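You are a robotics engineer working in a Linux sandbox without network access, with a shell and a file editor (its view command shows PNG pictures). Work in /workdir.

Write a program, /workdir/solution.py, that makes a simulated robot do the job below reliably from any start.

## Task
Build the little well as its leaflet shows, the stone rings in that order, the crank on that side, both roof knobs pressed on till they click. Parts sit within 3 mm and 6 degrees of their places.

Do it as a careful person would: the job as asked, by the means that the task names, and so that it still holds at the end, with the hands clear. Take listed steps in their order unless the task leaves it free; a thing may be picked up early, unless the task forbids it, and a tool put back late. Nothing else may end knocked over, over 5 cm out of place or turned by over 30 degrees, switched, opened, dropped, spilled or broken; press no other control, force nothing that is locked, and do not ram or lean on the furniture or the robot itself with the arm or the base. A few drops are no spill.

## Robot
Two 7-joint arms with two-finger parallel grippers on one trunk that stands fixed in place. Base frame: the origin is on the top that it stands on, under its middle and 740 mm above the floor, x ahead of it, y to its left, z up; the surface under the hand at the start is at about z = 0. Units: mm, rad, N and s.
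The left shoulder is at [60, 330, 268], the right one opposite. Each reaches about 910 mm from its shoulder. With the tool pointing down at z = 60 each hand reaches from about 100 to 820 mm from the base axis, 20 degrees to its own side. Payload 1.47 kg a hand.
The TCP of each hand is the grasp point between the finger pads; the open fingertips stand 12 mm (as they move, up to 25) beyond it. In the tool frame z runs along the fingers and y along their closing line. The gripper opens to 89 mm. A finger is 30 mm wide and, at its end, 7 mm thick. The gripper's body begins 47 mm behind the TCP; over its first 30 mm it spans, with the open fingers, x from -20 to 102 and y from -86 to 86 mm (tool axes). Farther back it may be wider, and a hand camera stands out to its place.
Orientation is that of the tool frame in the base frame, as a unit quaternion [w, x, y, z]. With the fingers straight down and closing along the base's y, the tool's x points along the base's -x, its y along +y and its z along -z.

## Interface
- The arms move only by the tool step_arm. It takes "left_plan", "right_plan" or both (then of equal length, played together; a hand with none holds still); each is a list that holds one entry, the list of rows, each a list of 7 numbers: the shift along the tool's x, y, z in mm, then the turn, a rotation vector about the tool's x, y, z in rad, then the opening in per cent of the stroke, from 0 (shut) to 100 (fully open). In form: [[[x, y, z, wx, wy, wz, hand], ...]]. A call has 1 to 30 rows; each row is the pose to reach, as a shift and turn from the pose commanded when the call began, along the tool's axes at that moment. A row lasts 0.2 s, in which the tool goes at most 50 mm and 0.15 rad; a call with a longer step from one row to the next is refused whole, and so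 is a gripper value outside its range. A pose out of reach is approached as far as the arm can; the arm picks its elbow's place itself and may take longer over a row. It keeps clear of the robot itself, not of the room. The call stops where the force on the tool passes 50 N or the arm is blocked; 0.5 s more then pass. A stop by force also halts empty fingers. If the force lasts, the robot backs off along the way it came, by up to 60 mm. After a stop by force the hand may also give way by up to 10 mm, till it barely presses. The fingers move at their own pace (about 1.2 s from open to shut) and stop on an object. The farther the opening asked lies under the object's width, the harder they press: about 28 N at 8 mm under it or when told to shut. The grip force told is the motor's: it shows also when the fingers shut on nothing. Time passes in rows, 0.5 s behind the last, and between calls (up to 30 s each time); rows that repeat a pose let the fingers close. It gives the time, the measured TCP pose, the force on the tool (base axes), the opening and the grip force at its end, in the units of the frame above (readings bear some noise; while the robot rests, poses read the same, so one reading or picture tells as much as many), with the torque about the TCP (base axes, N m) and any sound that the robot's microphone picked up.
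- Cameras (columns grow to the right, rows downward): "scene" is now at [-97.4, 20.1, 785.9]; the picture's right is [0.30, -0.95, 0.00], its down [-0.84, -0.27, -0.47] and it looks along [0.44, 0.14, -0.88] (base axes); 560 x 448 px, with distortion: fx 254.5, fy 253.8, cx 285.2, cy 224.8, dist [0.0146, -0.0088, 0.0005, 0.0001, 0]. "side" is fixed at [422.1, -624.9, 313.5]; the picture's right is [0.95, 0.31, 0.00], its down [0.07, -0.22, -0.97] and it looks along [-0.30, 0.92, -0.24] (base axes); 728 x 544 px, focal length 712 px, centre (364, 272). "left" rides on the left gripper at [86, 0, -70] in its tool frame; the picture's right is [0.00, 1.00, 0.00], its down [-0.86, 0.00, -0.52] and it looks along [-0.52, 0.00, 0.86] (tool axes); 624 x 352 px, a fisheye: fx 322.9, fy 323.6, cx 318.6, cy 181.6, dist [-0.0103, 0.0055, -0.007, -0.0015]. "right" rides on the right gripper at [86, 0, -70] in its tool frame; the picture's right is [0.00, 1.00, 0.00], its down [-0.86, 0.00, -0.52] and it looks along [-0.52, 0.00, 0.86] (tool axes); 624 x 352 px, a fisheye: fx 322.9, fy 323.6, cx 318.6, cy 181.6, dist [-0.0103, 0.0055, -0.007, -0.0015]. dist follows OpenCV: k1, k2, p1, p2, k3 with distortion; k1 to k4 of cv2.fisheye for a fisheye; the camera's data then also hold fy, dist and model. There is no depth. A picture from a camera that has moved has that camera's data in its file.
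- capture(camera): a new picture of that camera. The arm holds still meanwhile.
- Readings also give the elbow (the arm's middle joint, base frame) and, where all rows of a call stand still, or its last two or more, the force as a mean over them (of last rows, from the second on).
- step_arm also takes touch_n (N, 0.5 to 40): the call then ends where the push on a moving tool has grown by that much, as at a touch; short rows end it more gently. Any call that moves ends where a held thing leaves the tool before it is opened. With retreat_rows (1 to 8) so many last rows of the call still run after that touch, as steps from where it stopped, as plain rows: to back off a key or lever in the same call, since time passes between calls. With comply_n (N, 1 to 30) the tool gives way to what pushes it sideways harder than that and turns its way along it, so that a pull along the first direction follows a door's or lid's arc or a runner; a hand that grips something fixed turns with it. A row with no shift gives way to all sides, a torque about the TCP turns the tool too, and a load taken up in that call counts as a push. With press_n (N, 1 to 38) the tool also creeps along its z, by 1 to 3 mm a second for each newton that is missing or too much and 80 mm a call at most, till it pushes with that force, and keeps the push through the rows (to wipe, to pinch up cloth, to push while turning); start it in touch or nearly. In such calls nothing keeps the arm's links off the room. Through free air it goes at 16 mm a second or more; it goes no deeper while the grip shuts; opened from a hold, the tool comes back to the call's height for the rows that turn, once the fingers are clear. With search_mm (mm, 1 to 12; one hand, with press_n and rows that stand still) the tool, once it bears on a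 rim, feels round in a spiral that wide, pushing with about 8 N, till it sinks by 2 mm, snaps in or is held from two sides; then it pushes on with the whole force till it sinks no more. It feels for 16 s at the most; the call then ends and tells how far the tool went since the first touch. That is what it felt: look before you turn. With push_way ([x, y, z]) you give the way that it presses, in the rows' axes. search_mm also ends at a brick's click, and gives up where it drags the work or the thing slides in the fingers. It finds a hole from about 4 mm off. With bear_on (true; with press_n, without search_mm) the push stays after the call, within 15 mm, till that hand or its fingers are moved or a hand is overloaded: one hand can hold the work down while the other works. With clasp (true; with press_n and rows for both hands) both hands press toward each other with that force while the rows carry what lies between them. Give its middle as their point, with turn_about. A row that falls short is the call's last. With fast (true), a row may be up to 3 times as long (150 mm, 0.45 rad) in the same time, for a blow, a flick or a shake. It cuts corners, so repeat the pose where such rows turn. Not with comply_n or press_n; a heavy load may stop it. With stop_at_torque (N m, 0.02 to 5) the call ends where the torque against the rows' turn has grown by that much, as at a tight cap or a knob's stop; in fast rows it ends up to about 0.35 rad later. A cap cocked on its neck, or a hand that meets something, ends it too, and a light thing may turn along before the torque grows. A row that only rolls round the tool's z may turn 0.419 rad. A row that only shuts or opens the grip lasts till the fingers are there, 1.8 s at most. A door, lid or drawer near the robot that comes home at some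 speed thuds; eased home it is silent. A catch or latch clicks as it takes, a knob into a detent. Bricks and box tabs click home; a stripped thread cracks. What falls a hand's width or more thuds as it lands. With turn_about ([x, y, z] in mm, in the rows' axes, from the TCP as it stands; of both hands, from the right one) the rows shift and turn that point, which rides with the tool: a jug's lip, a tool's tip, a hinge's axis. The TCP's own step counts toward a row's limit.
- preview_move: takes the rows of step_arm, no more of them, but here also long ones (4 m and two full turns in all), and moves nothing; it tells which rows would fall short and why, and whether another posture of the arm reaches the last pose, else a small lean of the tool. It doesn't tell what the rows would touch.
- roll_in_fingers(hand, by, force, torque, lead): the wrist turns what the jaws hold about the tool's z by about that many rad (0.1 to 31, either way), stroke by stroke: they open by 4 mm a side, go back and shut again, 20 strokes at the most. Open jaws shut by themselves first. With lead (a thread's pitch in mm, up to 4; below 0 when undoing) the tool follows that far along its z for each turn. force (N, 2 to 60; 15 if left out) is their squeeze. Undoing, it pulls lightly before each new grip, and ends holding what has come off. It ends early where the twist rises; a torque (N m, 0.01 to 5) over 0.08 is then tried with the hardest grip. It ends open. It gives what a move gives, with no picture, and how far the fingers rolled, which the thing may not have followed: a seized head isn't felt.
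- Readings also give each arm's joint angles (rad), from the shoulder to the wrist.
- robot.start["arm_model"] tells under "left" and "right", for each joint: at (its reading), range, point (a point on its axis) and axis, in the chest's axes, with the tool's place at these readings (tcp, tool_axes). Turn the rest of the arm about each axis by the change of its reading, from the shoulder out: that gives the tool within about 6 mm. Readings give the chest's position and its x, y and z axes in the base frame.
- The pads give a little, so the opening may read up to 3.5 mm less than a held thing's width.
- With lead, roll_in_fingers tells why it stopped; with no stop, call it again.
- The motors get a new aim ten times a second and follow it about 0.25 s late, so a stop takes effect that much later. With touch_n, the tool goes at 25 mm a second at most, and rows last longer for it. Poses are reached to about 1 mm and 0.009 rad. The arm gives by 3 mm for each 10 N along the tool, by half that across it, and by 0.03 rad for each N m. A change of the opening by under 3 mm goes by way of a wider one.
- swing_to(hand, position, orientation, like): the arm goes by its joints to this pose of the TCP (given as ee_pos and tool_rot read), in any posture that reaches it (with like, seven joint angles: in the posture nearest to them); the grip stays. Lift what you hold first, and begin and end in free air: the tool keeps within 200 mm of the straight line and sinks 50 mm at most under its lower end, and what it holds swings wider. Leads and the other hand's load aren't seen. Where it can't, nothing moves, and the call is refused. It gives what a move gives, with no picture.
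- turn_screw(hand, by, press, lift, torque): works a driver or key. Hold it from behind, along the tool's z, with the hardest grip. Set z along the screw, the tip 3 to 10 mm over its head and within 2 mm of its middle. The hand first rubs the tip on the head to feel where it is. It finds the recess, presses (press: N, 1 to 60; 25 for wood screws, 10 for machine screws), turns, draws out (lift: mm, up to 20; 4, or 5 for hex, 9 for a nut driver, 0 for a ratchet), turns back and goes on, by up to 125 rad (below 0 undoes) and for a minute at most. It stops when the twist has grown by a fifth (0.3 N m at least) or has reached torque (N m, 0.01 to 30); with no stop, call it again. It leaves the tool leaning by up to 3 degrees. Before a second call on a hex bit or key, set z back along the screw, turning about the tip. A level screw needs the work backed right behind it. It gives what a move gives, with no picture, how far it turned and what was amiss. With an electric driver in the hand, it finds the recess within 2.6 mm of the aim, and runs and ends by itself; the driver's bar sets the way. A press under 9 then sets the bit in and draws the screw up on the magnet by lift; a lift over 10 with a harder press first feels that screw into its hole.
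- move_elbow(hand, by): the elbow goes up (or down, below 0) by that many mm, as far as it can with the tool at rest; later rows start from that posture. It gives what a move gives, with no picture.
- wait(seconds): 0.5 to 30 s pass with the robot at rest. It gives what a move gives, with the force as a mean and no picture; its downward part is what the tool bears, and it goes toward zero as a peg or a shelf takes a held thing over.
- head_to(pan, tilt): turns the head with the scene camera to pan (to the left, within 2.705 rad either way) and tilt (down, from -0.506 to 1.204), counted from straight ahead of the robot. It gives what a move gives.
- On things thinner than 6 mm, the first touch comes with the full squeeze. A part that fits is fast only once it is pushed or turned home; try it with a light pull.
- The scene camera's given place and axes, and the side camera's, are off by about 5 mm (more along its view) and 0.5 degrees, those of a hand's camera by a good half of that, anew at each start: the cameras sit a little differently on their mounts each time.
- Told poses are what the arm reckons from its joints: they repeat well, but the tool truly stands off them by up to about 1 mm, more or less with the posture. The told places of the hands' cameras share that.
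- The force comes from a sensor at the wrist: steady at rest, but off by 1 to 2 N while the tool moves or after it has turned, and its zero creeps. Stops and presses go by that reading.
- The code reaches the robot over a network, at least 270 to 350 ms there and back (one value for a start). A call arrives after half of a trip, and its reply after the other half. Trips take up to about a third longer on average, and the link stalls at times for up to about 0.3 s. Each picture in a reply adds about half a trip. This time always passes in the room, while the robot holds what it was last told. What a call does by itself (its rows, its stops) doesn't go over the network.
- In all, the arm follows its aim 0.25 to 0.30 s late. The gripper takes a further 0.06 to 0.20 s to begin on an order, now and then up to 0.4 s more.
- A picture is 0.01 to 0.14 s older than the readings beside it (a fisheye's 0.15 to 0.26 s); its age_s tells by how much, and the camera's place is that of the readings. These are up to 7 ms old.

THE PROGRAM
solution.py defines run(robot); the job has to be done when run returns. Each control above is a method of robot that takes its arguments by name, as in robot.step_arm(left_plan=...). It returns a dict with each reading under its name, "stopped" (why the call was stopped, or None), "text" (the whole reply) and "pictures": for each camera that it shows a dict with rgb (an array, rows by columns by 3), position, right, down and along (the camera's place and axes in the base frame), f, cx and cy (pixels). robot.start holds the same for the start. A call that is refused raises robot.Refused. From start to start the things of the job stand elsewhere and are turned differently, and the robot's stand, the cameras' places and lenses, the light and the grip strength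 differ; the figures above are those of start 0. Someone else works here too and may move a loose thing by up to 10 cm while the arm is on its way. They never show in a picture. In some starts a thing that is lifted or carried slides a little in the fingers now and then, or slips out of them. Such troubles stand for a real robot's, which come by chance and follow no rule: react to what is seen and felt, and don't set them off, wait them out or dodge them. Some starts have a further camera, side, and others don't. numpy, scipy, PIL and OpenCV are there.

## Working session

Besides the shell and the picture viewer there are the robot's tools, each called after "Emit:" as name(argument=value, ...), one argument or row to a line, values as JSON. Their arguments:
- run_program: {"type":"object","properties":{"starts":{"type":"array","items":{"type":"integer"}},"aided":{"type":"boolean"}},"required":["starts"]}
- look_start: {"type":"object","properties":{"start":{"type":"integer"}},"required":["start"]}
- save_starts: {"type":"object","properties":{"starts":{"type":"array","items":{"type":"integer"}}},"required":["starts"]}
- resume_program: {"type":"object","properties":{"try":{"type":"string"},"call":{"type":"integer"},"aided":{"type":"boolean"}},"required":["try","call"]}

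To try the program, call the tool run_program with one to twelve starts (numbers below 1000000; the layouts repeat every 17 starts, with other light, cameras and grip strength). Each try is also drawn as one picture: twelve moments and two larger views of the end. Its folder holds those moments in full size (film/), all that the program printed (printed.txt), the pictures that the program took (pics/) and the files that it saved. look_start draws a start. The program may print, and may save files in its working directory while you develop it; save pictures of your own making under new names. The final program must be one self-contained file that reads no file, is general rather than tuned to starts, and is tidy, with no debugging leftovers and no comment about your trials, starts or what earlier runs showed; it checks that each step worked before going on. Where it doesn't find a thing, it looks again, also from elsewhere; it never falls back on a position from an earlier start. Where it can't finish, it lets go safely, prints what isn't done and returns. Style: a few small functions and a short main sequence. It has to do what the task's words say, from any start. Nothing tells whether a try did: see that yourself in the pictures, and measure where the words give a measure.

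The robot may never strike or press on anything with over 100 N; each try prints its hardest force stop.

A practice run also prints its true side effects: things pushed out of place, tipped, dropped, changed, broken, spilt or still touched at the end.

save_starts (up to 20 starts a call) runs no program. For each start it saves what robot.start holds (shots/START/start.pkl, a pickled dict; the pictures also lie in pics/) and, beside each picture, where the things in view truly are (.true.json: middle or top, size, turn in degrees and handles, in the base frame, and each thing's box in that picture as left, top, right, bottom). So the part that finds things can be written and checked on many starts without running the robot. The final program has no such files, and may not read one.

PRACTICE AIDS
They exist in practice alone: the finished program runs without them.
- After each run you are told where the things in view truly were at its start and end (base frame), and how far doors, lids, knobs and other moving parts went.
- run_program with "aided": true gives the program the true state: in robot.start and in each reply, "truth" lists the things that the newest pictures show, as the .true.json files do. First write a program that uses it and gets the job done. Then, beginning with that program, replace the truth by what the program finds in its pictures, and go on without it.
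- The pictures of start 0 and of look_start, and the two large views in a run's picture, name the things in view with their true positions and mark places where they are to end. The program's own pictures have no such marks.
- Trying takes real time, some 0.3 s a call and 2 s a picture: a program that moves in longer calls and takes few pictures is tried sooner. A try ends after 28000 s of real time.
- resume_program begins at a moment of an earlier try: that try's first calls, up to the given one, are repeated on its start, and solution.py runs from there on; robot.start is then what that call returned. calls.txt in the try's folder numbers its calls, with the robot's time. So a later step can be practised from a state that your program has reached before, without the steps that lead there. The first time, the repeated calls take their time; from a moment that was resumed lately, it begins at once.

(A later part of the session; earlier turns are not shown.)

```bash
cd /workdir; cat src/50_room.py src/55_leaflet.py
```

```text
# ---------------------------------------------------------------- finding things

SURE = 0.24  # a fit that scores less isn't believed


class Thing:
    """A thing of the kit. Its riders are the parts that stand in it or on it.

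    Once it has been handled it may have fallen, and its haunts are the poses above the table that it may be in."""

    def __init__(self, name, pose=None):
        self.name, self.kind, self.pose, self.riders, self.haunts = name, KINDS[name], pose, [], []

    @property
    def solids(self):
        return [] if self.pose is None else placed(self.pose, self.kind.shape)

    @property
    def laden(self):
        """Its kind, with the riders as part of the shape."""
        if not self.riders:
            return self.kind
        more = placed(inv(self.pose), [solid for rider in self.riders for solid in rider.solids])
        return self.kind._replace(shape=self.kind.shape + more, period=360)

    def move_to(self, pose):
        for rider in self.riders:
            rider.pose = pose @ inv(self.pose) @ rider.pose
        self.pose = pose


class Room:
    """What is known of the place. Things not known are taken to be no higher than the clutter."""

    def __init__(self):
        self.wall, self.wall_strength, self.clutter = 2000, 0.12, 275
        self.base, self.leaflet, self.block = Thing("base"), Thing("leaflet"), Thing("block")
        self.idle_arm, self.parts, self.views = [], [], []
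        self.ghosts, self.shunned = [], []

    @property
    def posts(self):
        """The posts that stand on the base, by the number of their socket."""
        return {int(spot(inv(self.base.pose) @ part.pose)[0] > 0): part for part in self.base.riders if part.name == "post"}

    @property
    def loose(self):
        return [part for part in self.parts if part not in self.base.riders]

    def fixed(self):
        wall = box((-500, 1500), (self.wall, self.wall + 500), (0, 1500))
        return [wall, *HEAD_POLE, *self.idle_arm, *self.leaflet.solids[:1]]

    def things(self, but=()):
        return [solid for thing in (self.base, self.block, *self.parts) if thing not in but for solid in thing.solids]

    def floor(self):
        return placed(shift(z=self.clutter), TABLE)

    def solids(self):
        return self.fixed() + self.things() + self.floor() + self.ghosts

    def note(self, view):
        """Keeps a view of the table, and takes the wall to stand just behind the table's edge in it."""
        self.views.append(view)
        strength, edge = table_edge(view, int(spot(view.camera)[1]) + 30)
        if strength > self.wall_strength:
            self.wall, self.wall_strength = edge + 5, strength

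    def search(self, thing, views, middle, half, decoys=(), yaws=None):
        """The best fit for a thing within half of the middle, apart from the other things."""
        kind, others = thing.laden, self.things([thing, *thing.riders])
        others += self.leaflet.solids[:1] if thing is not self.leaflet else []
        alike = [solid for other in (self.block, *self.parts) for solid in other.solids
                 if other not in (thing, *thing.riders) and likeness(kind.paint, np.array(PAINTS[other.kind.paint][0])) > 0.5]
        plan = Plan(views, middle[:2], half, [*HEAD_POLE, *decoys, *(alike if thing.haunts else others)])
        guesses = plan.guesses(thing.kind, np.eye(4), yaws or range(0, kind.period or 1, 5))
        if thing.haunts:
            guesses += [] if kind.lying is None else plan.guesses(kind, kind.lying, range(0, 360, 5), 10)
            guesses = [landed(kind, pose, views[-1], others) for pose in guesses] + thing.haunts
        fits = [settle(kind, pose, views, HEAD_POLE + others, 6 if thing.haunts else 4) for pose in guesses]
        fits = [found for found in fits if np.median(distance([*others, *decoys], moved(found.pose, kind.probes))) > 2]
        return max(fits, key=lambda found: found.score, default=NOTHING)


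def landed(kind, pose, view, solids):
    """Where a part rests on the solids that, in the view, seems to lie on the table in this pose."""
    middle = spot(pose @ kind.shape[0].pose)
    rise = spot(dropped(kind.shape, pose, solids) @ kind.shape[0].pose)[2] - middle[2]
    sight = spot(view.camera) - middle
    return dropped(kind.shape, shift(*sight[:2] * rise / sight[2]) @ pose, solids)


def look_down(arm, target, distances, turned=0, lean=0):
    """Takes a picture round a spot from above, with its long side about along y unless turned."""
    ways = [moved(turn(z=around) @ turn(y=lean + more), (0, 0, -1)) for around in range(0, 360, 60) for more in (0, 15)]
    poses = arm.view_poses(np.array(target), np.unique(np.round(ways, 6), axis=0), distances)
    cameras = turn(z=turned) @ poses @ arm.mount
    if arm.travel(poses, 100 * (1 + cameras[:, 2, 2]) + 10 * (1 + poses[:, 2, 2]) + 8 * abs(cameras[:, 0, 0])) is None:
        return []
    arm.room.note(arm.look())
    return arm.room.views[-1:]


def park(arm):
    """Takes an arm high over the table; gives the solids that it then takes up."""
    arm.travel([shift(*(arm.foot + (270, -50, 350))) @ turn(z=yaw) @ DOWN for yaw in range(-60, 61, 30)])
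    return arm.solids(range(1, 8)) + [ball(110, moved(arm.pose, (20, 0, -70)))]


def find_base(arm, room):
    start = spot(arm.pose)[1] - 100
    for x, dy in itertools.product((280, 480, 150), (0, -250, 250, -500)):
        views = look_down(arm, (x, start + dy, 0), (400, 440))
        found = room.search(room.base, views, (x, start + dy), (300, 450)) if views else NOTHING
        if found.score > SURE:
            room.base.pose = found.pose
            return
    raise Trouble("didn't find the base")


def find_leaflet(arm, room):
    x, y, _ = spot(room.base.pose)
    for dy in (0, 150, -150, 300, -300):
        look_down(arm, (x + 200, y + dy, 0), (400, 440))
        found = room.search(room.leaflet, room.views, (x + 280, y), (160, 500), yaws=range(-110, -69))
        if found.score > SURE:
            room.leaflet.pose, room.clutter = found.pose, 170
            return
    raise Trouble("didn't find the leaflet")


def find(arm, room, thing, around):
    """Finds a thing in the views so far, or else in new ones, first from over a spot. What isn't sure is looked at closely."""
    x, y, _ = spot(room.base.pose)
    lookouts = [(x + dx, y + dy) for dx in (-130, 130) for dy in (-190, 0, 190)]
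    lookouts = [around[:2], around[:2], *sorted(lookouts, key=lambda at: norm(at - around[:2]))]
    room.ghosts = [solid for pose in thing.haunts for solid in placed(pose, thing.kind.shape)]
    views = room.views[-6:]
    for lap in range(2):
        decoys = []
        for k, at in enumerate(lookouts):
            found = room.search(thing, views, (x, y), np.array([300, 320]) + 12 * k, decoys) if views else NOTHING
            if SURE / 2 < found.score and (found.score < SURE or thing.haunts):
                hunch = moved(found.pose, thing.kind.probes).mean(0)
                log('hunch', thing.name, k, found.score, untwist(found.pose))
                room.ghosts += placed(found.pose, thing.laden.shape)
                views = look_down(arm, hunch, (190, 230, 280), 45)
                found = room.search(thing, views, hunch, (150, 150), decoys) if views else NOTHING
                decoys.append(ball(12, hunch))
            log('find', thing.name, k, found.score, None if found.pose is None else untwist(found.pose))
            if found.score > SURE:
                room.ghosts = []
                return thing.move_to(faced(thing.name, found.pose, views, room.things([thing])))
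            views = look_down(arm, (*at, 0), (270, 310), 90 * ((k + lap) % 2), 25 * (k == 1))
    raise Trouble(f"didn't find the {thing.name}")


def find_posts(room):
    """Finds which way the two posts stand in their block."""
    block = room.block
    block.pose = settle(block.kind, block.pose, room.views, (), 8).pose
    block.riders = [Thing("post", faced("post", block.pose @ nest, room.views, block.solids)) for nest in NESTS]
    room.parts = list(block.riders)


def calibrate_on_base(arm, room):
    views = []
    for yaw in (90, 180, 270):
        offers = list(itertools.product((0, -20, 20), (115, 145, 185)))
        poses = [shift(*spot(room.base.pose)[:2], z) @ turn(z=yaw + more) @ DOWN for more, z in offers]
        if arm.travel(poses, [abs(more) / 4 + z / 4 for more, z in offers]) is not None:
            views.append(arm.look())
    if len(views) < 2:
        raise Trouble("couldn't get a close look at the base")
    room.base.pose = calibrate(arm, room.base.kind.shape, room.base.pose, views)


def survey(arm, room):
    """Finds the base, the leaflet and all parts, and calibrates the hand's camera."""
    find_base(arm, room)
    find_leaflet(arm, room)
    x, y, _ = spot(room.base.pose)
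    for dx, dy in ((110, 170), (-110, 170), (-130, -150), (110, -150)):
        look_down(arm, (x + dx, y + dy, 0), (300, 340))
    find(arm, room, room.block, np.array([x, y + 150]))
    find_posts(room)
    room.clutter = 55
    calibrate_on_base(arm, room)
    find_posts(room)
    for name in ("roof", "beam", "windlass", "red ring", "cream ring", "grey ring", "grey ring", "knob", "knob", "pail"):
        room.parts.append(Thing(name))
        find(arm, room, room.parts[-1], np.array([x - 100, y + 100]))
# ---------------------------------------------------------------- reading the leaflet

# Patches of the sheet: the flanks of the rings in steps 2 and 3, in the order in which they go on,
# and the two ends of the well as drawn from above, where the crank may stand out.
RING_MARKS = [dots(u + np.r_[-10:-4.9:0.5, 5:10.1:0.5], v + np.r_[-4:3.1:0.5], [0])
              for u, v in ((-50, 222.5), (-50, 240), (50.5, 225), (50.5, 241))]
CRANK_MARKS = [dots(u + np.r_[-6:6.1:0.5], np.r_[43:53:0.5], [0]) for u in (170, 78)]

# Where a part belongs on the base, how far above that it meets what guides it, the sockets whose posts do that,
# and how far aside it may seem to sit: until the roof is on, the posts may lean with it.
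Place = namedtuple("Place", "pose depth guides slack", defaults=[(), 3])


def inks(arm, room, marks):
    """Yields the tints in patches of the leaflet, against its paper, from one viewpoint after another."""
    leaflet = room.leaflet
    for far, aside, tilt in itertools.product((175, 215), (0, 15, -15), (0, 15)):
        sheet = leaflet.pose @ SHEET
        way = (sheet @ turn(-tilt, aside))[:3, 2] * -1
        poses = arm.view_poses(moved(sheet, np.vstack(marks).mean(0)), [way], [far])
        if arm.travel(poses, 30 * abs((poses @ arm.mount)[:, 2, 0])) is None:
            continue
        view = arm.look()
        leaflet.pose = fit(leaflet.kind.shape, leaflet.pose, [view, *room.views[:2]], (8, 8, 0, 0, 0, 2)).pose
        if view.sees(moved(leaflet.pose @ SHEET, np.vstack(marks))).all():
            around = [mark.mean(0) + dots(np.r_[-24:25:2], np.r_[-6:7:2], [0]) for mark in marks]
            tints, papers = ([view.tints(moved(leaflet.pose @ SHEET, mark)) for mark in some] for some in (marks, around))
            yield [tint - paper[paper[:, 0] > np.percentile(paper[:, 0], 80)].mean(0) for tint, paper in zip(tints, papers)]


def lead(values):
    """By how much the greatest value exceeds the next."""
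    return np.diff(np.sort(values))[-1]


def read_rings(arm, room):
    """The rings from the bottom up: the reddest drawn is the red one, and the warmest other one the cream one."""
    for patches in inks(arm, room, RING_MARKS):
        tints = np.array([patch[patch[:, 0] < np.median(patch[:, 0])].mean(0) for patch in patches])
        red = tints[:, 1].argmax()
        warmth = np.where(np.arange(4) == red, -1, tints[:, 1] + tints[:, 2])
        log('rings', tints[:, 1], warmth)
        if lead(tints[:, 1]) > 0.06 and lead(warmth) > 0.02:
            return [{red: "red ring", warmth.argmax(): "cream ring"}.get(k, "grey ring") for k in range(4)]
    raise Trouble("couldn't read the order of the rings")


def read_crank(arm, room):
    """The windlass's turn on the base: 0 with its crank on the right, 180 with it on the left."""
    for patches in inks(arm, room, CRANK_MARKS):
        wood = [np.percentile(patch[:, 1], 98) for patch in patches]
        log('crank', np.array(wood))
        if lead(wood) > 0.05:
            return 180 * np.argmax(wood)
    raise Trouble("couldn't read the side of the crank")


def read_steps(arm, room):
    rings, crank = read_rings(arm, room), read_crank(arm, room)
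    return [*((name, Place(SHAFT @ shift(z=12 * k), 46 - 12 * k)) for k, name in enumerate(rings)),
            ("pail", Place(SEAT, 6)),
            *(("post", Place(socket, 18)) for socket in SOCKETS[::-1]),
            ("windlass", Place(shift(0, 8.3, 87.6) @ turn(z=crank), 9, (0, 1), 7)),
            ("beam", Place(shift(0, 20, 126), 45, (0, 1), 7)),
            ("roof", Place(shift(0, 20, 127), 35, (0, 1))),
            *(("knob", Place(SOCKETS[k] @ shift(z=150), 7, (k,), 3.5)) for k in (0, 1))]
```

```bash
cd /workdir; cat src/60_pick.py src/80_job.py
```

```text
# ---------------------------------------------------------------- ways to hold a part

SLANTS = (0, 8, -8, 16, -16, 24, -24, 32, -32, 42, -42, 52, -52)
LYING_SLANTS = (58, 50, 42, 34, 24, 0)
GAPS = (7, 5, 3.5, 2.5)  # between each open finger and the part
DETOUR = 35  # what it costs to set a part down on the way


def grasp(width, depth, slant):
    """The tool's pose round the origin, slanted about its closing line, with its lowest corner at this depth."""
    aside = 11 * np.tanh(slant / 22)
    over = (depth - (15 - abs(aside)) * np.sin(np.radians(abs(slant)))) / np.cos(np.radians(slant))
    return turn(y=slant) @ DOWN @ shift(aside, 0, over - fingertip(width))


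def spins(period):
    return np.array([turn(z=yaw) for yaw in range(0, 360, period or 15)])


def holds_of(kind):
    """The tool's poses in a part's frame, by point, yaw, half turn and slant; their costs; and which do for building."""
    width, points, depth, yaws = kind.pinch
    grasps = [grasp(width, depth, slant) for slant in SLANTS]
    if kind.lying is not None:
        grasps += [turn(y=90 * side) @ grasp(width, width / 2 - 1.5, -side * slant) for side in (1, -1) for slant in LYING_SLANTS]
    holds = np.array([[[shift(*point) @ turn(z=yaw + half) @ grasps for half in (0, 180)] for yaw in yaws] for point in points])
    lean = np.degrees(np.arccos(np.clip(-holds[..., 2, 2], -1, 1)))
    rank = np.arange(len(points)).reshape(-1, 1, 1, 1)
    askew = abs(np.sin(np.radians(2 * np.reshape(yaws, (-1, 1, 1))))) * bool(kind.period)
    tips = (holds @ [[-15, 15], [0, 0], [fingertip(width)] * 2, [1, 1]])[..., 2, :]
    free = Arm.hand_room(holds.reshape(-1, 4, 4), hand_spheres(width + 2), kind.shape).reshape(lean.shape) > 0
    builds = free & (rank == 0) & (lean < 35) & (tips.min(-1) > 0.5)
    return holds, np.where(free, lean / 2 + DETOUR * (lean > 45) + 3 * rank + 5 * askew, np.inf), builds


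def clearance(kind, tools, solids, gap=GAPS[-1]):
    """How far the hand keeps from the solids when it comes down to these poses, open by the gap, and shuts."""
    rooms = [Arm.hand_room(shift(z=rise) @ tools, hand_spheres(kind.pinch.width + 2 * gap), solids) for rise in (0, 15, 35, 60, 90, 120)]
    return np.min([*rooms, Arm.hand_room(tools, hand_spheres(kind.pinch.width), solids)], 0)


def tightness(kind, tools, solids):
    clear = clearance(kind, tools, solids)
    return np.where(clear > 1, 200 / np.maximum(clear, 1) ** 2, np.inf)


def opening_at(room, part, tool):
    """The opening that leaves the most play, to the part as well as to what stands round it."""
    gap = max(GAPS, key=lambda gap: min(gap, clearance(part.kind, tool[None], room.things([part]), gap)[0]))
    return part.kind.pinch.width + 2 * gap


def strain(arm, tools):
    """The cost of the postures at these poses, which is more where the arm can't rise from them as it is."""
    joints, costs = arm.postures(tools)
    return costs / 4 + 20 * ~arm.follow(joints, [shift(z=rise) @ tools for rise in (25, 50, 75)])


def awkwardness(arm, room, part, tools, costs=0, but=()):
    """Adds the cost of having the hand round the part at these poses: infinite if it can't get there untouched."""
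    hand, solids = hand_spheres(part.kind.pinch.width), room.things([part, *but]) + room.fixed() + arm.column
    terms = (lambda some: np.where((some[:, 2, 2] < -0.4) & (arm.hand_room(some, hand, TABLE) > 0.8), 0, np.inf),
             lambda some: tightness(part.kind, some, solids),
             lambda some: 8 * (arm.hand_room(some, hand[hand[:, 3] > 10], room.floor()) < 0),
             lambda some: strain(arm, some),
             lambda some: arm.postures(shift(z=70) @ some)[1] / 4)
    costs = costs + np.zeros(tools.shape[:-2])
    for term in terms:
        left = np.isfinite(costs)
        costs[left] += term(tools[left]) if left.any() else 0
    return costs


def hold_options(arm, room, part, place, but=()):
    """The ways to hold the part, what each costs, and with which it goes straight to its place, if it has one."""
    holds, costs, builds = holds_of(part.kind)
    take = awkwardness(arm, room, part, part.pose @ holds, costs, but)
    give = np.full(take.shape, np.inf)
    if place:
        give = awkwardness(arm, room, part, room.base.pose @ place.pose @ holds, np.where(builds, 0, np.inf), but)
        give = give.min({0: (1, 2), 180: 2, 360: ()}[part.kind.period], keepdims=True) + np.zeros(take.shape)
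        give -= np.nan_to_num(give.min(), posinf=0)
    left = np.isfinite(take)
    return holds[left], (take + np.minimum(give, DETOUR + 15))[left], (give < DETOUR + 15)[left]


def choose(arm, room, name, place):
    """The part to pick up next: the handiest one of this name, or a loose one that is in its way."""
    offers, detour = [], max(DETOUR - 10 * len(room.shunned), 10)
    for part in (part for part in room.loose if part.name == name):
        others = [other for other in room.loose if other is not part]
        holds, costs, _ = hold_options(arm, room, part, place, others)
        if len(holds):
            tight = np.array([tightness(part.kind, part.pose @ holds, other.solids) for other in others] + [0 * costs])
            costs += np.minimum(tight, detour).sum(0) + shunning(room, part.pose @ holds)
            worst = tight[:, costs.argmin()]
            offers.append((costs.min(), others[worst.argmax()] if worst.max() > detour else part))
            log('offer', name, costs.min(), offers[-1][1].name, worst.max())
    if not offers:
        raise Trouble(f"can't get at the {name}")
    return min(offers, key=lambda offer: offer[0])[1]


def shunning(room, tools):
    """The cost of being like poses in which there was trouble."""
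    return sum(20 * (norm((tools - pose)[:, :2, 3], axis=1) < 80) * np.exp(-2 * ((tools - pose)[:, :3, :3] ** 2).sum((1, 2)))
               for pose in room.shunned)


# ---------------------------------------------------------------- picking up

def raised(arm, room, tools):
    """The poses lifted until the hand and its load are well over the things."""
    rises, solids, hand = np.arange(168, -1, -6), room.things() + room.floor(), np.vstack([arm.hand, hand_spheres(0)])
    clear = np.cumprod([arm.hand_room(shift(z=rise) @ tools, hand, solids) > 12 for rise in rises], 0)
    return np.array([shift(z=rises[max(count - 1, 0)]) @ tool for count, tool in zip(clear.sum(0), tools)])


def lift(arm, room):
    high = raised(arm, room, arm.aim[None])[0]
    if not np.allclose(high, arm.aim):
        arm.move(high, 15)


def go_over(arm, room, tools, costs):
    """Goes over the best of the poses from which the tool can come straight down; gives its index."""
    order = np.argsort(costs)[:np.isfinite(costs).sum()]
    for some in (order[k:k + 12] for k in range(0, min(len(order), 60), 12)):
        best = arm.travel(raised(arm, room, tools[some]), costs[some], tools[some])
        if best is not None:
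            return some[best]
    raise Trouble("found no clear way")


def come_down(arm, tool, force):
    """Goes over the pose and then down to it; tells whether a touch stopped it."""
    arm.move(shift(z=max(spot(arm.aim)[2] - spot(tool)[2], 0)) @ tool)
    return arm.feel(tool, 5, force)


def look_again(arm, room, part):
    """Finds the part anew under the hand, for it may have been moved."""
    thing = room.block if part in room.block.riders else part
    view, before, screens = arm.look(), thing.pose, room.things([thing, *thing.riders])
    found = settle(thing.laden, before, [view], screens)
    other = room.search(thing, [view], spot(before), (170, 170))
    log('look', part.name, found.score, untwist(inv(before) @ found.pose)[[0, 1, 5]], 'other', other.score, untwist(other.pose) if other.score else None)
    DEV('hover', arm, part, view, before, found.pose)
    if found.score > max(SURE, other.score / 1.1):
        room.views.append(view)
    else:
        found, room.views = other, [view]
    if found.score < SURE:
        room.shunned.append(arm.pose)
        thing.haunts = thing.haunts or [before]
        return find(arm, room, thing, spot(before))
    thing.move_to(found.pose)
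    part.pose = faced(part.name, part.pose, room.views[-3:], room.things([part]))
    if thing is not part and settle(part.kind, part.pose, [view], room.things([part])).score < SURE / 2:
        thing.riders.remove(part)
        look_again(arm, room, part)


def shut_on(arm, room, part, hold):
    """Takes a last look at the part between the fingers, centres them on it and shuts them."""
    view, screens = arm.look(), room.things([part])
    found = fit(part.kind.shape, part.pose, [view], (2, 2, 0, 0, 0, 2), screens, shift(*spot(arm.aim)))
    log('between', found.score, found.seen, untwist(inv(part.pose) @ found.pose)[[0, 1, 5]], 'hold', untwist(inv(DOWN) @ arm.aim)[3:])
    DEV('between', arm, part, view, part.pose)
    if found.score < SURE:
        raise Trouble(f"the {part.name} isn't between the fingers")
    off = spot(found.pose @ hold) - spot(part.pose @ hold)
    if norm(off) > 1:
        arm.move(shift(*off) @ arm.aim)
    spin = inv(found.pose) @ faced(part.name, found.pose, [*room.views[-3:], view], screens)
    arm.set_grip(0)
    log('shut', arm.opening, 'spin', heading(spin))
    room.views = []
    if abs(arm.opening - part.kind.pinch.width + 1) > 4:
        raise Trouble(f"missed the {part.name}")
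    return inv(hold) @ spin


def pick(arm, room, part, place):
    """Picks the part up, unless it has been moved; tells whether it is then held ready for its place."""
    holds, costs, ready = hold_options(arm, room, part, place)
    arm.grip = max(arm.grip, part.kind.pinch.width + 2 * GAPS[0])
    best = go_over(arm, room, part.pose @ holds, costs + shunning(room, part.pose @ holds))
    hold, planned = holds[best], part.pose @ holds[best]
    log('hold', part.name, 'cost', costs[best], 'ready', ready[best], 'lean', np.degrees(np.arccos(-hold[2, 2])), spot(hold))
    arm.set_grip(opening_at(room, part, planned))
    look_again(arm, room, part)
    part.pose = min(part.pose @ spins(part.kind.period), key=lambda pose: norm(untwist(inv(planned) @ pose @ hold)[3:]))
    off = untwist(inv(planned) @ part.pose @ hold)
    if norm(off[:3]) > 8 or norm(off[3:]) > 12 or norm(spot(arm.aim)[:2] - spot(planned)[:2]) > 3:
        return False
    if come_down(arm, part.pose @ hold, 5):
        raise Trouble(f"touched something on the way to the {part.name}")
    held = shut_on(arm, room, part, hold)
    if part in room.block.riders:
        room.block.riders.remove(part)
    part.haunts = [part.pose] + ([room.base.pose @ place.pose] if place else [])
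    DEV('gripped', arm, part)
    arm.carry(part, held)
    lift(arm, room)
    DEV('lifted', arm, part)
    return ready[best]
# ---------------------------------------------------------------- the job

def regroup(arm, room):
    """Gets the hand empty and up, and finds any part that has left the fingers."""
    if not arm.part and arm.grip == 0:
        arm.set_grip(min(arm.opening + 8, FULLY_OPEN))
    lift(arm, room)
    if arm.part:
        set_down(arm, room)
    for part in room.parts:
        if part.pose is None:
            find(arm, room, part, spot(arm.pose))


def fit_part(arm, room, name, place):
    """Does one step of the leaflet, trying anew after trouble."""
    room.shunned = []
    for _ in range(20):
        try:
            regroup(arm, room)
            part = choose(arm, room, name, place)
            if pick(arm, room, part, place if part.name == name else None):
                put(arm, room, place)
                check(arm, room, part, place)
                if name == "knob":
                    press_home(arm, room, part)
                return room.base.riders.append(part)
        except Trouble as trouble:
            print(f"Trying anew: {trouble}")
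            log('TROUBLE', str(trouble), arm.reply['clock'], spot(arm.pose))
            room.shunned.append(arm.pose)
            if len(room.shunned) >= 8:
                break
    raise Trouble(f"gave up on the {name}")


def withdraw(arm, room):
    """Sets down what the hand still holds and takes the arm out of the way."""
    try:
        lift(arm, room)
        if arm.part:
            set_down(arm, room)
        park(arm)
    except Trouble as trouble:
        print(f"Couldn't withdraw: {trouble}")


def run(robot):
    room = Room()
    arm = Arm(robot, "left", room)
    steps = RESUME(arm, room)
    try:
        if not steps:
            room.wall = 13 + arm.leftmost()
            room.idle_arm = park(Arm(robot, "right", room))
            survey(arm, room)
            steps = read_steps(arm, room)
            log('wall', room.wall, 'base', untwist(room.base.pose), len(room.views))
        while steps:
            DEV('step', arm, room, steps)
            fit_part(arm, room, *steps[0])
            steps.pop(0)
    except Trouble as trouble:
        print(f"Not done: {trouble}; left to fit: {', '.join(name for name, _ in steps) or 'all'}")
        log('FAILED', str(trouble))
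    withdraw(arm, room)
    log('END', arm.reply['clock'], time.process_time())
```

```bash
cd /workdir; cat src/70_put.py; cat dev/log.py dev/drops.py build.sh lg.sh
```

```text
# ---------------------------------------------------------------- putting in place

# Tries at an opening, in steps along the camera's way of looking, which is measured worst, and across it.
NUDGES = 0.9 * np.array([(0, 0), (0, 0), (1, 0), (-1, 0), (0, 1), (0, -1), (2, 0), (-2, 0), (1, 1), (-1, -1), (1, -1), (-1, 1)])


def measure_hold(arm, room, view):
    """Works out from a picture how the part sits in the fingers, where it may have slid; tells whether it could."""
    part = arm.part
    pose, shape = view.tool @ arm.held, part.kind.shape
    pinch = view.tool @ shift(*min(moved(arm.held, part.kind.pinch.points), key=lambda point: norm(point - (0, 0, 20))))
    firm = fit(shape, pose, [view], (1.5, 1.5, 0.3, 1, 1.5, 0.5), room.things(), pinch)
    slid = fit(shape, pose, [view], (4, 1, 9, 1, 10, 1), room.things(), pinch)
    six = lambda found: untwist(inv(pinch) @ found.pose @ inv(pose) @ pinch)
    log('hold firm', firm.score, six(firm)[[0, 1, 4]], 'slid', slid.score, six(slid)[[0, 2, 4]], 'SLID' * (slid.score > 1.3 * firm.score))
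    DEV('measure', arm, part, view, arm.held, room.base.pose)
    found = slid if slid.score > 1.3 * firm.score else firm
    if found.score > SURE:
        arm.carry(part, inv(view.tool) @ found.pose)
    view.screens += placed(view.tool @ arm.held, shape)
    return found.score > SURE


def measure_base(room, views):
    """Sets the base's pose right, as this posture of the arm sees it."""
    base = room.base
    found = fit(base.kind.shape, base.pose, views, (3, 3, 0.5, 0, 0, 1), room.things([base]))
    log('base', found.score, found.seen, untwist(inv(base.pose) @ found.pose)[[0, 1, 2, 5]])
    if found.score > 0.35:
        base.move_to(found.pose)


def measure_posts(room, views):
    """Works out how the posts lean; under the roof they stand where its holes are."""
    roof = next((part for part in room.base.riders if part.name == "roof"), None)
    if roof:
        found = fit(roof.kind.shape, roof.pose, views, (3, 3, 0.5, 0, 1, 1.5), room.things([roof]))
        log('  roof', found.score, found.seen, untwist(inv(room.base.pose) @ found.pose))
        roof.pose = found.pose if found.score > 0.35 else roof.pose
    for k, post in room.posts.items():
        if roof:
            upright = room.base.pose @ SOCKETS[k]
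            off = min(moved(roof.pose, [(-52, 0, 37), (52, 0, 37)]) - moved(upright, (0, 0, 150)), key=norm)
            post.pose = shift(*off[:2]) @ upright
            continue
        found = fit(post.kind.shape, post.pose, views, (0.5, 0.5, 0, 3, 3, 1), room.things([post]), post.pose @ shift(z=9))
        log('  post', found.score, found.seen, moved(inv(room.base.pose) @ found.pose, (0, 0, 157))[:2])
        post.pose = found.pose if found.score > 0.35 and found.seen > 0.07 else post.pose


def side_views(arm):
    """Pictures from the left and right of where the hand is, to see past what it holds."""
    middle, views = arm.aim, []
    for side in (1, -1):
        poses = [shift(*side * far * middle[:3, 1] + (0, 0, up)) @ middle for far in (90, 65, 40) for up in (0, 30)]
        arm.move(next(filter(arm.can_move, poses), middle))
        views.append(arm.look())
        arm.move(middle)
    return views


def entry_shift(room, place):
    """The motion that takes a part from straight over its place to where the leaning posts meet it."""
    if not place.guides:
        return np.eye(4)
    height = (0, 0, 157 if spot(place.pose)[2] > 112 else 87)
    upright = np.array([moved(room.base.pose @ SOCKETS[k], height)[:2] for k in place.guides])
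    leaning = np.array([moved(room.posts[k].pose, height)[:2] for k in place.guides])
    ways = [(points[-1] - points[0]) @ (1, 1j) for points in (upright, leaning)]
    yaw = np.angle(ways[1] * ways[0].conjugate(), deg=True) if len(place.guides) > 1 else 0
    return shift(*leaning.mean(0)) @ turn(z=yaw) @ shift(*-upright.mean(0))


def bring(arm, room, place):
    """Carries the part over its place and measures both; gives the pose on the base that the part is to take."""
    goals = place.pose @ spins(arm.part.kind.period)
    tools = room.base.pose @ goals @ inv(arm.held)
    blind = [hidden(room.things(), moved(tool, arm.load[:, :3]), spot(tool @ arm.mount)).mean()
             for tool in shift(z=place.depth) @ tools]
    costs = awkwardness(arm, room, arm.part, tools, 40 * np.array(blind) + shunning(room, tools))
    goal = goals[go_over(arm, room, tools, costs)]
    DEV('brought', arm, arm.part)
    views = side_views(arm) if place.guides else [arm.look()]
    if not any([measure_hold(arm, room, view) for view in views]):
        raise Trouble(f"can't make out the {arm.part.name} in the fingers")
    measure_base(room, views)
    if place.guides:
        measure_posts(room, views)
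    return goal


def insert(arm, room, place, goal, nudge):
    """Lowers the part into its place, bringing leaning posts upright with it; gives how far it stayed short."""
    ahead = unit(arm.aim[:3, 0] * (1, 1, 0))
    home = shift(*nudge[0] * ahead + nudge[1] * np.cross(ahead, (0, 0, 1))) @ room.base.pose @ goal @ inv(arm.held)
    entry = entry_shift(room, place) @ home
    if arm.part.name == "knob":
        home = entry
    if not (come_down(arm, shift(z=place.depth + 4) @ entry, 5) or arm.feel(shift(z=place.depth - 5) @ entry, 1.5, 5)):
        if not arm.feel(shift(z=min(2, place.depth - 5)) @ home, 4, 8):
            arm.feel(shift(z=-4) @ home, 1, 6)
    log('insert', nudge, 'short', spot(arm.pose)[2] - spot(home)[2], 'of', place.depth, 'foot', (spot(arm.pose @ arm.held) - spot(home @ arm.held))[:2])
    return spot(arm.pose)[2] - spot(home)[2]


def release(arm, room, pose):
    part = arm.part
    arm.carry(None, None)
    part.pose = pose
    arm.set_grip(opening_at(room, part, arm.aim))
    lift(arm, room)


def put(arm, room, place):
    """Puts the held part in its place and lets go of it."""
    goal, part, arm.clicked = bring(arm, room, place), arm.part, False
    for nudge in NUDGES:
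        short = insert(arm, room, place, goal, nudge)
        if -3.5 < short < min(4, place.depth / 3):
            return release(arm, room, room.base.pose @ goal)
        DEV('down', arm, part, arm.look(), arm.held, room.base.pose)
        if 0.7 < short - place.depth < 8:
            # It met the rim early, so it is farther along the camera's line of sight than it seemed.
            sight = spot(arm.held) - spot(arm.mount)
            arm.carry(part, shift(*sight * (place.depth - short) / (arm.aim[2, :3] @ sight)) @ arm.held)
        arm.move(shift(z=max(place.depth - short, 0) + 14) @ arm.aim, 8)
        measure_hold(arm, room, arm.look())
    raise Trouble(f"the {part.name} didn't go in")


def check(arm, room, part, place):
    """Looks from both sides whether the part sits where it belongs."""
    views, kind = side_views(arm), part.kind
    measure_base(room, views)
    measure_posts(room, views)
    goal = min(room.base.pose @ place.pose @ spins(kind.period), key=lambda goal: norm(goal - part.pose))
    middle, screens = shift(z=kind.probes[:, 2].mean()), room.things([part])
    found = fit(kind.shape, goal, views, (5, 5, 5, 4, 4, 4 * bool(kind.period)), screens, goal @ middle)
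    part.pose = faced(part.name, found.pose, views, screens)
    off = untwist(inv(goal @ middle) @ part.pose @ middle)
    log('check', found.score, found.seen, off)
    for view in views: DEV('check', arm, part, view, goal)
    if found.score < SURE or norm(off[:2]) > place.slack or abs(off[2]) > 3 or norm(off[3:5]) > 6 or abs(off[5]) > 5.5:
        raise Trouble(f"the {part.name} doesn't sit right")
    part.pose = part.pose if part.name == "post" else goal


def press_home(arm, room, knob):
    """Presses on a knob with shut fingers, unless it was heard to click on."""
    if not arm.clicked:
        arm.set_grip(0)
        tools = shift(*spot(knob.pose) + (0, 0, 18 + fingertip(0))) @ spins(30) @ DOWN
        tool = tools[go_over(arm, room, tools, np.zeros(len(tools)))]
        come_down(arm, shift(z=5) @ tool, 5)
        arm.feel(shift(z=-8) @ tool, 1, 15)
        lift(arm, room)
    if not arm.clicked:
        raise Trouble("the knob didn't click")


# ---------------------------------------------------------------- setting down on the way

def free_spots(arm, room, radius):
    """The roomiest spots on the table round the base for a thing of this radius, each with its cost."""
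    spots = dots(*2 * [np.arange(-240, 241, 20)], [0])
    spots = spots[norm(spots, axis=1) < 260] + spot(room.base.pose) * (1, 1, 0)
    keep_off = ((room.things(), 0), (room.base.solids, 40), (room.fixed(), 50), (arm.column + HEAD_POLE, 80))
    space = np.min([distance(solids, spots + (0, 0, 5)) - more for solids, more in keep_off], 0) - radius
    chosen = []
    for k in np.argsort(-space)[:(space > 10).sum()]:
        if spots[k, 0] > arm.foot[0] and all(norm(spots[k] - other) > 70 for other, _ in chosen):
            chosen.append((spots[k], 300 / space[k]))
    return chosen[:6]


def rests(kind, held):
    """Poses over the origin in which a held part can be let go, and their costs: on its foot, tilted but squat, or lying."""
    line, points = unit(held[1, :3] * (1, 1, 0)), skin(kind.shape, 4)
    tilts = {0: 0} if kind.lying is None else {0: 0, 90: 60, -90: 60}
    if kind.lying is not None and points[:, 2].max() < 40:
        tilts.update({14: 4, -14: 4, 22: 8, -22: 8, 28: 14, -28: 14})
    poses = {tilt: turn(*line * tilt) @ shift(z=-kind.probes[:, 2].mean()) for tilt in tilts}
    return [(shift(z=-moved(pose, points)[:, 2].min()) @ pose, tilts[tilt]) for tilt, pose in poses.items()]


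def set_down(arm, room):
    """Sets the held part down on a free spot, so that it can be picked up in a better way."""
    part, kind = arm.part, arm.part.kind
    measure_hold(arm, room, arm.look())
    offers = [(shift(*at) @ spin @ rest, cost + more) for rest, more in rests(kind, arm.held)
              for at, cost in free_spots(arm, room, norm(moved(rest, skin(kind.shape, 10))[:, :2], axis=1).max())
              for spin in spins(30)]
    if not offers:
        raise Trouble(f"found no free spot for the {part.name}")
    poses, costs = (np.array(column) for column in zip(*offers))
    costs = awkwardness(arm, room, part, poses @ inv(arm.held), costs)
    lying = np.flatnonzero((poses[:, 2, 2] < 0.5) & np.isfinite(costs))
    if len(lying):
        slanted = grasp(kind.pinch.width, kind.pinch.width / 2 - 1.5, LYING_SLANTS[0])
        tools = [shift(*moved(pose, kind.pinch.points[0])) @ turn(z=heading(pose @ turn(y=-90))) @ slanted for pose in poses[lying]]
        costs[lying] += np.minimum(awkwardness(arm, room, part, np.array(tools)), 100)
    pose = poses[go_over(arm, room, poses @ inv(arm.held), costs)]
    log('set down', part.name, spot(pose), 'tilt', np.degrees(np.arccos(pose[2, 2].clip(-1, 1))), costs.min())
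    if not come_down(arm, shift(z=4) @ pose @ inv(arm.held), 4):
        arm.feel(shift(z=-10) @ arm.aim, 1, 3)
    if is_upright(pose):
        pose = shift(*spot(pose)[:2]) @ turn(z=heading(pose))
    part.haunts = [pose]
    release(arm, room, pose)
import pickle, time, base64
np.set_printoptions(precision=2, suppress=True, linewidth=250)
LOG = open('log.txt', 'w') if __name__ != 'solution' else None
RECORD = []
RECFILE = open('record.pks', 'wb') if LOG else None
CALLS = [0]
STATE = None
def log(*a):
    print(*[('%.2f' % x if isinstance(x, float) else x) for x in a], file=LOG, flush=True)
_init = View.__init__
def _look(self):
    reply = self.robot.capture(camera=self.name); picture = reply['pictures'][self.name]; CALLS[0] += 1
    view = View(picture, self)
    view.raw = (picture, {k: x for k, x in self.reply.items() if k not in ('pictures', 'truth')} | {'truth': reply.get('truth')}, self.mount_error)
    try:
        truth = reply.get('truth') or []
        truth = truth['things'] if isinstance(truth, dict) else truth
        for t in truth if self.part else ():
            pose = self.pose @ self.held
            mine = moved(pose, {'post': (0, -6, 78.5), 'windlass': (11.7, 6, 6), 'beam': (0, 0, 5), 'roof': (0, 0, 18.5), 'knob': (0, 0, 9), 'pail': (0, 0, 16.5)}.get(self.part.name, (0, 0, 6)))
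            if self.part.name.split()[-1] == t['name'].split()[-1] and norm(np.array(t['centre']) - mine) < 11.5:
                log('    truth-mine in tool', (np.array(t['centre']) - mine) @ self.pose[:3, :3], 'yaw', t['yaw'] - heading(pose) if self.part.kind.period else '', 'tilt', t['tilt'])
    except Exception as e:
        log('truth?', repr(e))
    ALL.append(view.raw); pickle.dump(ALL.pop(), ALLFILE); ALLFILE.flush()
    return view
Arm.look = _look
ALL = []; ALLFILE = open('all.pks', 'wb') if LOG else None
def DEV(tag, arm, *a):
    if tag == 'step':
        room, steps = a; k = 12 - len(steps)
        NOW[:] = k, steps[0][0]
        log('== STEP', k, steps[0][0], 'clock', arm.reply['clock'], 'cpu', time.process_time(), 'call', CALLS[0])
        pickle.dump(dict(k=k, calls=CALLS[0], start={x: y for x, y in START[0].items() if x not in ('pictures', 'truth')} | {'pictures': {n: {x: y for x, y in p.items() if x != 'rgb'} for n, p in START[0]['pictures'].items()}},
                         mount=arm.mount_error, aim=arm.aim, grip=arm.grip, wall=room.wall, clutter=room.clutter, idle=[tuple(s) for s in room.idle_arm], steps=[(n, tuple(p)) for n, p in steps],
                         poses=[t.pose for t in (room.base, room.leaflet, room.block)], parts=[(t.name, t.pose, t in room.base.riders, t in room.block.riders) for t in room.parts]), open(f'state{k}.pkl', 'wb'))
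        return
    if tag in ('lifted', 'brought'):
        if (NOW[0], tag) in DROPS and arm.part and arm.part.name == NOW[1]: _drop(arm, tag)
        return
    if tag == 'gripped':
        a = (a[0], arm.look(), a[0].pose)
    RECORD.append((tag, a[0].name, a[1].raw, a[2:]))
    pickle.dump(RECORD.pop(), RECFILE); RECFILE.flush()
START = []
_ainit = Arm.__init__
def _anew(self, robot, name, room):
    now = robot.start
    if STATE: robot.start = STATE['start']
    START.append(robot.start)
    _ainit(self, robot, name, room)
    robot.start = self.reply = now
Arm.__init__ = _anew
def RESUME(arm, room):
    if not STATE: return []
    s = STATE; CALLS[0] = s['calls']
    arm.mount_error, arm.aim, arm.grip = s['mount'], s['aim'], s['grip']
    room.wall, room.wall_strength, room.clutter, room.idle_arm = s['wall'], 9, s['clutter'], [Solid(*x) for x in s['idle']]
    room.base.pose, room.leaflet.pose, room.block.pose = s['poses']
    room.parts = [Thing(n, p) for n, p, *_ in s['parts']]
    room.base.riders, room.block.riders = ([t for t, x in zip(room.parts, s['parts']) if x[k]] for k in (2, 3))
    arm.step([arm.aim])
    return [(n, Place(*p)) for n, p in s['steps']]
_call = Arm.call
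def _logged(self, control, aim, **arguments):
    CALLS[0] += 1
    try:
        return _call(self, control, aim, **arguments)
    finally:
        for line in self.reply['text'].split('\n'):
            if any(w in line for w in ('leant', 'click', 'thud', 'sound', 'heard')): log('  TEXT', line[:200])
        stop = self.reply['stopped']
        if stop and 'changed by as much as was asked' not in stop: log('  STOP', control, stop[:160], 'opening', self.opening)
Arm.call = _logged
NOW, DROPS = [None, None], []
def _drop(arm, tag):
    DROPS.remove((NOW[0], tag)); log('INDUCED DROP', arm.part.name, tag, spot(arm.pose))
    part, held = arm.part, arm.held
    arm.carry(None, None); arm.set_grip(part.kind.pinch.width + 5); arm.carry(part, held); arm.set_grip(0)
_swing = Arm.swing
def _swing_drop(self, route):
    if (NOW[0], 'mid') in DROPS and self.part and self.part.name == NOW[1]:
        _swing(self, [self.joints + (route[0] - self.joints) * (0.5 if len(route) == 1 else 1)])
        try: _drop(self, 'mid')
        except Trouble as e:
            _swing(self, route); raise
    _swing(self, route)
Arm.swing = _swing_drop
_find = find
def find(arm, room, thing, around):
    _find(arm, room, thing, around)
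    if thing.haunts:
        for t in (room.views[-1].raw[1].get('truth') or []):
            if t['name'].split()[-1] == thing.name.split()[-1]: log('    truth', t['name'], np.array(t['centre']), t['yaw'], t['tilt'])
_run = run
def run(robot):
    dice = np.random.default_rng(int(robot.start['pictures']['scene']['rgb'].sum()))
    weights = np.array([1, 0.5, 0.5, 1, 3, 2, 2, 2, 2, 2, 2, 2])
    for k in dice.choice(12, 3, replace=False, p=weights / weights.sum()):
        DROPS.append((int(k), str(dice.choice(['lifted', 'lifted', 'mid', 'mid', 'brought']))))
    log('DROPS', sorted(DROPS))
    _run(robot)
#!/bin/bash
cd /workdir; python3 - "$@" <<'P'
import glob,sys
parts=[open(f).read().strip('\n') for f in sorted(glob.glob('src/*.py'))]+[open(f).read() for f in sys.argv[1:]]
open('solution.py','w').write('\n\n\n'.join(parts)+'\n')
P
python3 -c "import solution"
#!/bin/bash
grep -v "STOP step_arm stopped in row .* (left hand): the force on the tool changed" /workdir/runs/$1*/log.txt | cut -c1-${2:-220}
```

```bash
cd /workdir; ls runs | tail -14; ./lg.sh 023_start56 200 | tail -60
```

```text
022_start48
022_start49
023_start51
023_start52
023_start53
023_start54
023_start56
023_start57
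023_start62
023_start63
023_start64
023_start65
023_start66
023_start67
find block 0 0.35 [304.25 348.93   0.     0.     0.     8.  ]
find roof 0 0.42 [373.42 459.56   0.     0.     0.   150.5 ]
find beam 0 0.55 [381.12 216.82   0.     0.     0.    86.76]
find windlass 0 0.40 [431.95 123.19   0.    -0.    -0.   -90.85]
find red ring 0 0.57 [187.49  38.27   0.     0.     0.     0.  ]
find cream ring 0 0.51 [162.45 346.33   0.     0.     0.     0.  ]
find grey ring 0 0.61 [490.31 -52.69   0.     0.     0.     0.  ]
find grey ring 0 0.44 [424.69 334.78   0.     0.     0.     0.  ]
find knob 0 0.52 [344.12   8.45   0.     0.     0.     0.  ]
find knob 0 0.50 [329.83  60.8    0.     0.     0.     0.  ]
find pail 0 0.29 [290.09  54.7    0.     0.     0.   107.86]
rings [-0.    0.03  0.    0.12] [-0.09 -0.01 -0.08 -1.  ]
crank [0.19 0.02]
wall 541 base [287.15 198.35   0.     0.14  -0.   -90.38] 6
== STEP 0 grey ring clock 84.70 cpu 43.52 call 23
offer grey ring 3.80 grey ring 0.06
offer grey ring 3.50 grey ring 0.36
hold grey ring cost 2.89 ready True lean 0.00 [ 0.   -0.   24.04]
look grey ring 0.50 [-0.44 -0.6   0.  ] other 0.50 [424.26 334.18   0.     0.     0.     0.  ]
between 0.46 1.00 [0.05 0.4  0.01] hold [  -0.   -0. -105.]
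shut 52.80 spin -0.00
    truth-mine in tool [-3.2  -0.03  0.17] yaw  tilt 0
hold firm 0.48 [-1.12 -1.02 -0.72] slid 0.49 [-1.58  0.58 -1.13] 
base 0.63 0.57 [ 0.14 -0.11  0.13  0.05]
insert [0. 0.] short -0.19 of 46 foot [-0.21 -0.03]
base 0.56 1.64 [-0.07 -0.15  0.03  0.01]
check 0.55 1.34 [ 0.35 -0.14 -0.12  1.87  0.21 -0.  ]
== STEP 1 cream ring clock 130.80 cpu 51.76 call 47
offer cream ring 104.73 post inf
hold post cost 53.99 ready False lean 0.00 [ -0.     0.   116.92]
look post 0.43 [-0.5  -0.32  0.08] other 0.43 [303.42 348.36   0.     0.     0.     8.09]
between 0.56 0.20 [ 0.78 -0.06  0.16] hold [  0.     0.   171.91]
shut 11.90 spin -0.00
    truth-mine in tool [-1.33 -1.11 -0.35] yaw -0.02 tilt 0
hold firm 0.61 [-0.31  1.05  0.08] slid 0.57 [ 1.1   7.61 -2.5 ] 
set down post [266.9  -41.72   0.  ] tilt 0.00 7.45
offer cream ring 68.31 cream ring 0.28
TROUBLE the robot refused a move: it found no way there; nothing moved 172.70 [164.7 347.3 210.3]
offer cream ring 87.33 cream ring 0.35
TROUBLE the robot refused a move: it found no way there; nothing moved 172.70 [164.7 347.3 210.3]
offer cream ring 102.45 cream ring 0.35
TROUBLE the robot refused a move: it found no way there; nothing moved 172.70 [164.7 347.3 210.3]
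offer cream ring 117.57 cream ring 0.35
TROUBLE the robot refused a move: it found no way there; nothing moved 172.70 [164.7 347.3 210.3]
offer cream ring 132.69 cream ring 0.35
TROUBLE the robot refused a move: it found no way there; nothing moved 172.70 [164.7 347.3 210.3]
offer cream ring 142.95 cream ring 0.61
TROUBLE the robot refused a move: it found no way there; nothing moved 172.70 [164.7 347.3 210.3]
offer cream ring 142.95 cream ring 0.61
TROUBLE the robot refused a move: it found no way there; nothing moved 172.70 [164.7 347.3 210.3]
offer cream ring 142.95 cream ring 0.61
TROUBLE the robot refused a move: it found no way there; nothing moved 172.70 [164.7 347.3 210.3]
FAILED gave up on the cream ring
END 200.80 82.40
```

```bash
cd /workdir; ./lg.sh 023_start57 200 | tail -70; cat runs/023_start57/printed.txt; ls runs/023_start57
```

```text
hold firm 0.55 [ 0.18 -1.56  0.68] slid 0.46 [-0.41  1.85 -0.16] 
hold firm 0.52 [-0.75  0.98 -0.14] slid 0.53 [-0.29 -0.57  0.08] 
base 0.52 0.98 [0.04 0.44 0.14 0.18]
  post 0.59 1.77 [52.66 20.75]
  post 0.48 1.76 [-52.05  20.62]
insert [0. 0.] short 1.46 of 9 foot [ 0.54 -1.13]
base 0.44 0.92 [ 0.06 -0.28 -0.   -0.14]
  post 0.66 0.66 [52.49 14.27]
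  post 0.52 1.56 [-52.34  17.38]
check 0.58 1.38 [-0.15 -2.26  0.4   0.25 -0.27 -0.61]
== STEP 8 beam clock 472.60 cpu 95.87 call 243
offer beam 2.25 beam 0.07
hold beam cost 2.18 ready True lean 0.00 [ 0.   -0.   26.99]
look beam 0.64 [-1.04  0.42 -0.09] other 0.64 [363.14 172.55   0.     0.     0.   107.42]
between 0.64 0.91 [-0.38  0.41 -0.04] hold [ 0.    0.   72.58]
shut 16.10 spin -0.00
    truth-mine in tool [-0.73 -1.57  0.21] yaw -180.08 tilt 0
  TEXT heard: thud
TROUBLE the beam slipped out of the fingers 495.30 [254.2 151.3 212.7]
find beam 0 0.00 None
hunch beam 1 0.17 [444.68 144.87   0.     0.     0.    98.43]
find beam 1 0.27 [459.08 145.97   0.     0.     0.    90.42]
    truth tie beam [456. 146.   8.] -89.00 90
offer beam 24.92 beam 0.02
hold beam cost 24.89 ready True lean 8.00 [-0.52  0.   28.84]
look beam 0.29 [-1.74  0.39  0.36] other 0.31 [458.67 147.39   0.     0.     0.    90.77]
TROUBLE touched something on the way to the beam 517.30 [458.5 143.7  28.9]
offer beam 20.54 beam 0.04
hold beam cost 20.50 ready True lean 8.00 [-0.52  0.   28.84]
look beam 0.34 [-2.43 -0.19 -0.11] other 0.34 [453.2  141.15   0.     0.     0.    90.73]
TROUBLE touched something on the way to the beam 534.10 [458.7 140.8  29.3]
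offer beam 42.66 beam 0.03
hold beam cost 22.62 ready True lean 8.00 [-0.52  0.   28.84]
look beam 0.32 [4.08 0.02 0.02] other 0.32 [458.6  169.33   0.     0.     0.    90.76]
between 0.26 1.00 [-1.7   0.41  0.1 ] hold [ 6.23 -6.31 89.15]
shut 9.90 spin 0.00
TROUBLE missed the beam 549.30 [459.  143.3  28.9]
offer beam 41.24 beam 0.02
hold beam cost 21.22 ready True lean 8.00 [-0.52  0.   28.84]
look beam 0.31 [1.48 3.89 0.07] other 0.31 [454.94 147.65   0.     0.     0.    90.76]
between 0.38 0.79 [ 1.45 -0.09  0.04] hold [  6.34   6.25 -90.6 ]
shut 9.90 spin -0.00
TROUBLE missed the beam 571.20 [454.5 147.9  28.6]
offer beam 36.18 beam 0.02
hold beam cost 16.14 ready True lean 16.00 [-0.1   0.   30.16]
look beam 0.29 [ 3.08 -1.2  -0.31] other 0.31 [456.42 111.49   0.     0.     0.    90.45]
between 0.31 1.00 [0.7  0.53 0.05] hold [-12.62 -12.52 -89.81]
shut 9.90 spin -0.00
TROUBLE missed the beam 588.90 [456.1 149.9  30.7]
offer beam 40.39 beam 0.02
hold beam cost 20.46 ready True lean 16.00 [-0.1   0.   30.16]
look beam 0.34 [ 1.42 -2.08  0.03] other 0.36 [458.24 143.15   0.     0.     0.    90.46]
TROUBLE touched something on the way to the beam 607.70 [458.2 151.3  30.4]
offer beam 66.49 beam 0.03
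hold beam cost 23.54 ready True lean 16.00 [ 0.1  -0.   30.16]
look beam 0.26 [3.25 0.59 0.09] other 0.31 [457.69 139.79   0.     0.     0.    90.65]
offer beam 63.37 beam 0.05
hold beam cost 20.31 ready True lean 16.00 [ 0.1  -0.   30.16]
look beam 0.31 [ 1.06 -0.11 -0.09] other 0.34 [457.62 162.27   0.     0.     0.    90.51]
offer beam 59.74 beam 0.04
hold beam cost 17.99 ready True lean 16.00 [ 0.1  -0.   30.16]
look beam 0.26 [-1.63 -0.01  0.05] other 0.32 [457.81 139.55   0.     0.     0.    90.61]
offer beam 64.04 beam 0.05
hold beam cost 20.98 ready True lean 16.00 [ 0.1  -0.   30.16]
look beam 0.32 [ 1.25  0.06 -0.07] other 0.33 [457.53 166.65   0.     0.     0.    90.55]
between 0.27 1.00 [2.17 0.43 0.01] hold [ 12.48 -12.6   88.83]
shut 9.90 spin -0.00
TROUBLE missed the beam 642.90 [457.3 142.8  30.2]
FAILED gave up on the beam
END 647.10 128.94
Trying anew: the red ring slipped out of the fingers
Trying anew: the beam slipped out of the fingers
Trying anew: touched something on the way to the beam
Trying anew: touched something on the way to the beam
Trying anew: missed the beam
Trying anew: missed the beam
Trying anew: missed the beam
Trying anew: touched something on the way to the beam
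Trying anew: missed the beam
Not done: gave up on the beam; left to fit: beam, roof, knob, knob
all.pks
calls.txt
film
film.png
log.txt
pics
printed.txt
record.pks
solution.py
state0.pkl
state1.pkl
state2.pkl
state3.pkl
state4.pkl
state5.pkl
state6.pkl
state7.pkl
state8.pkl
```

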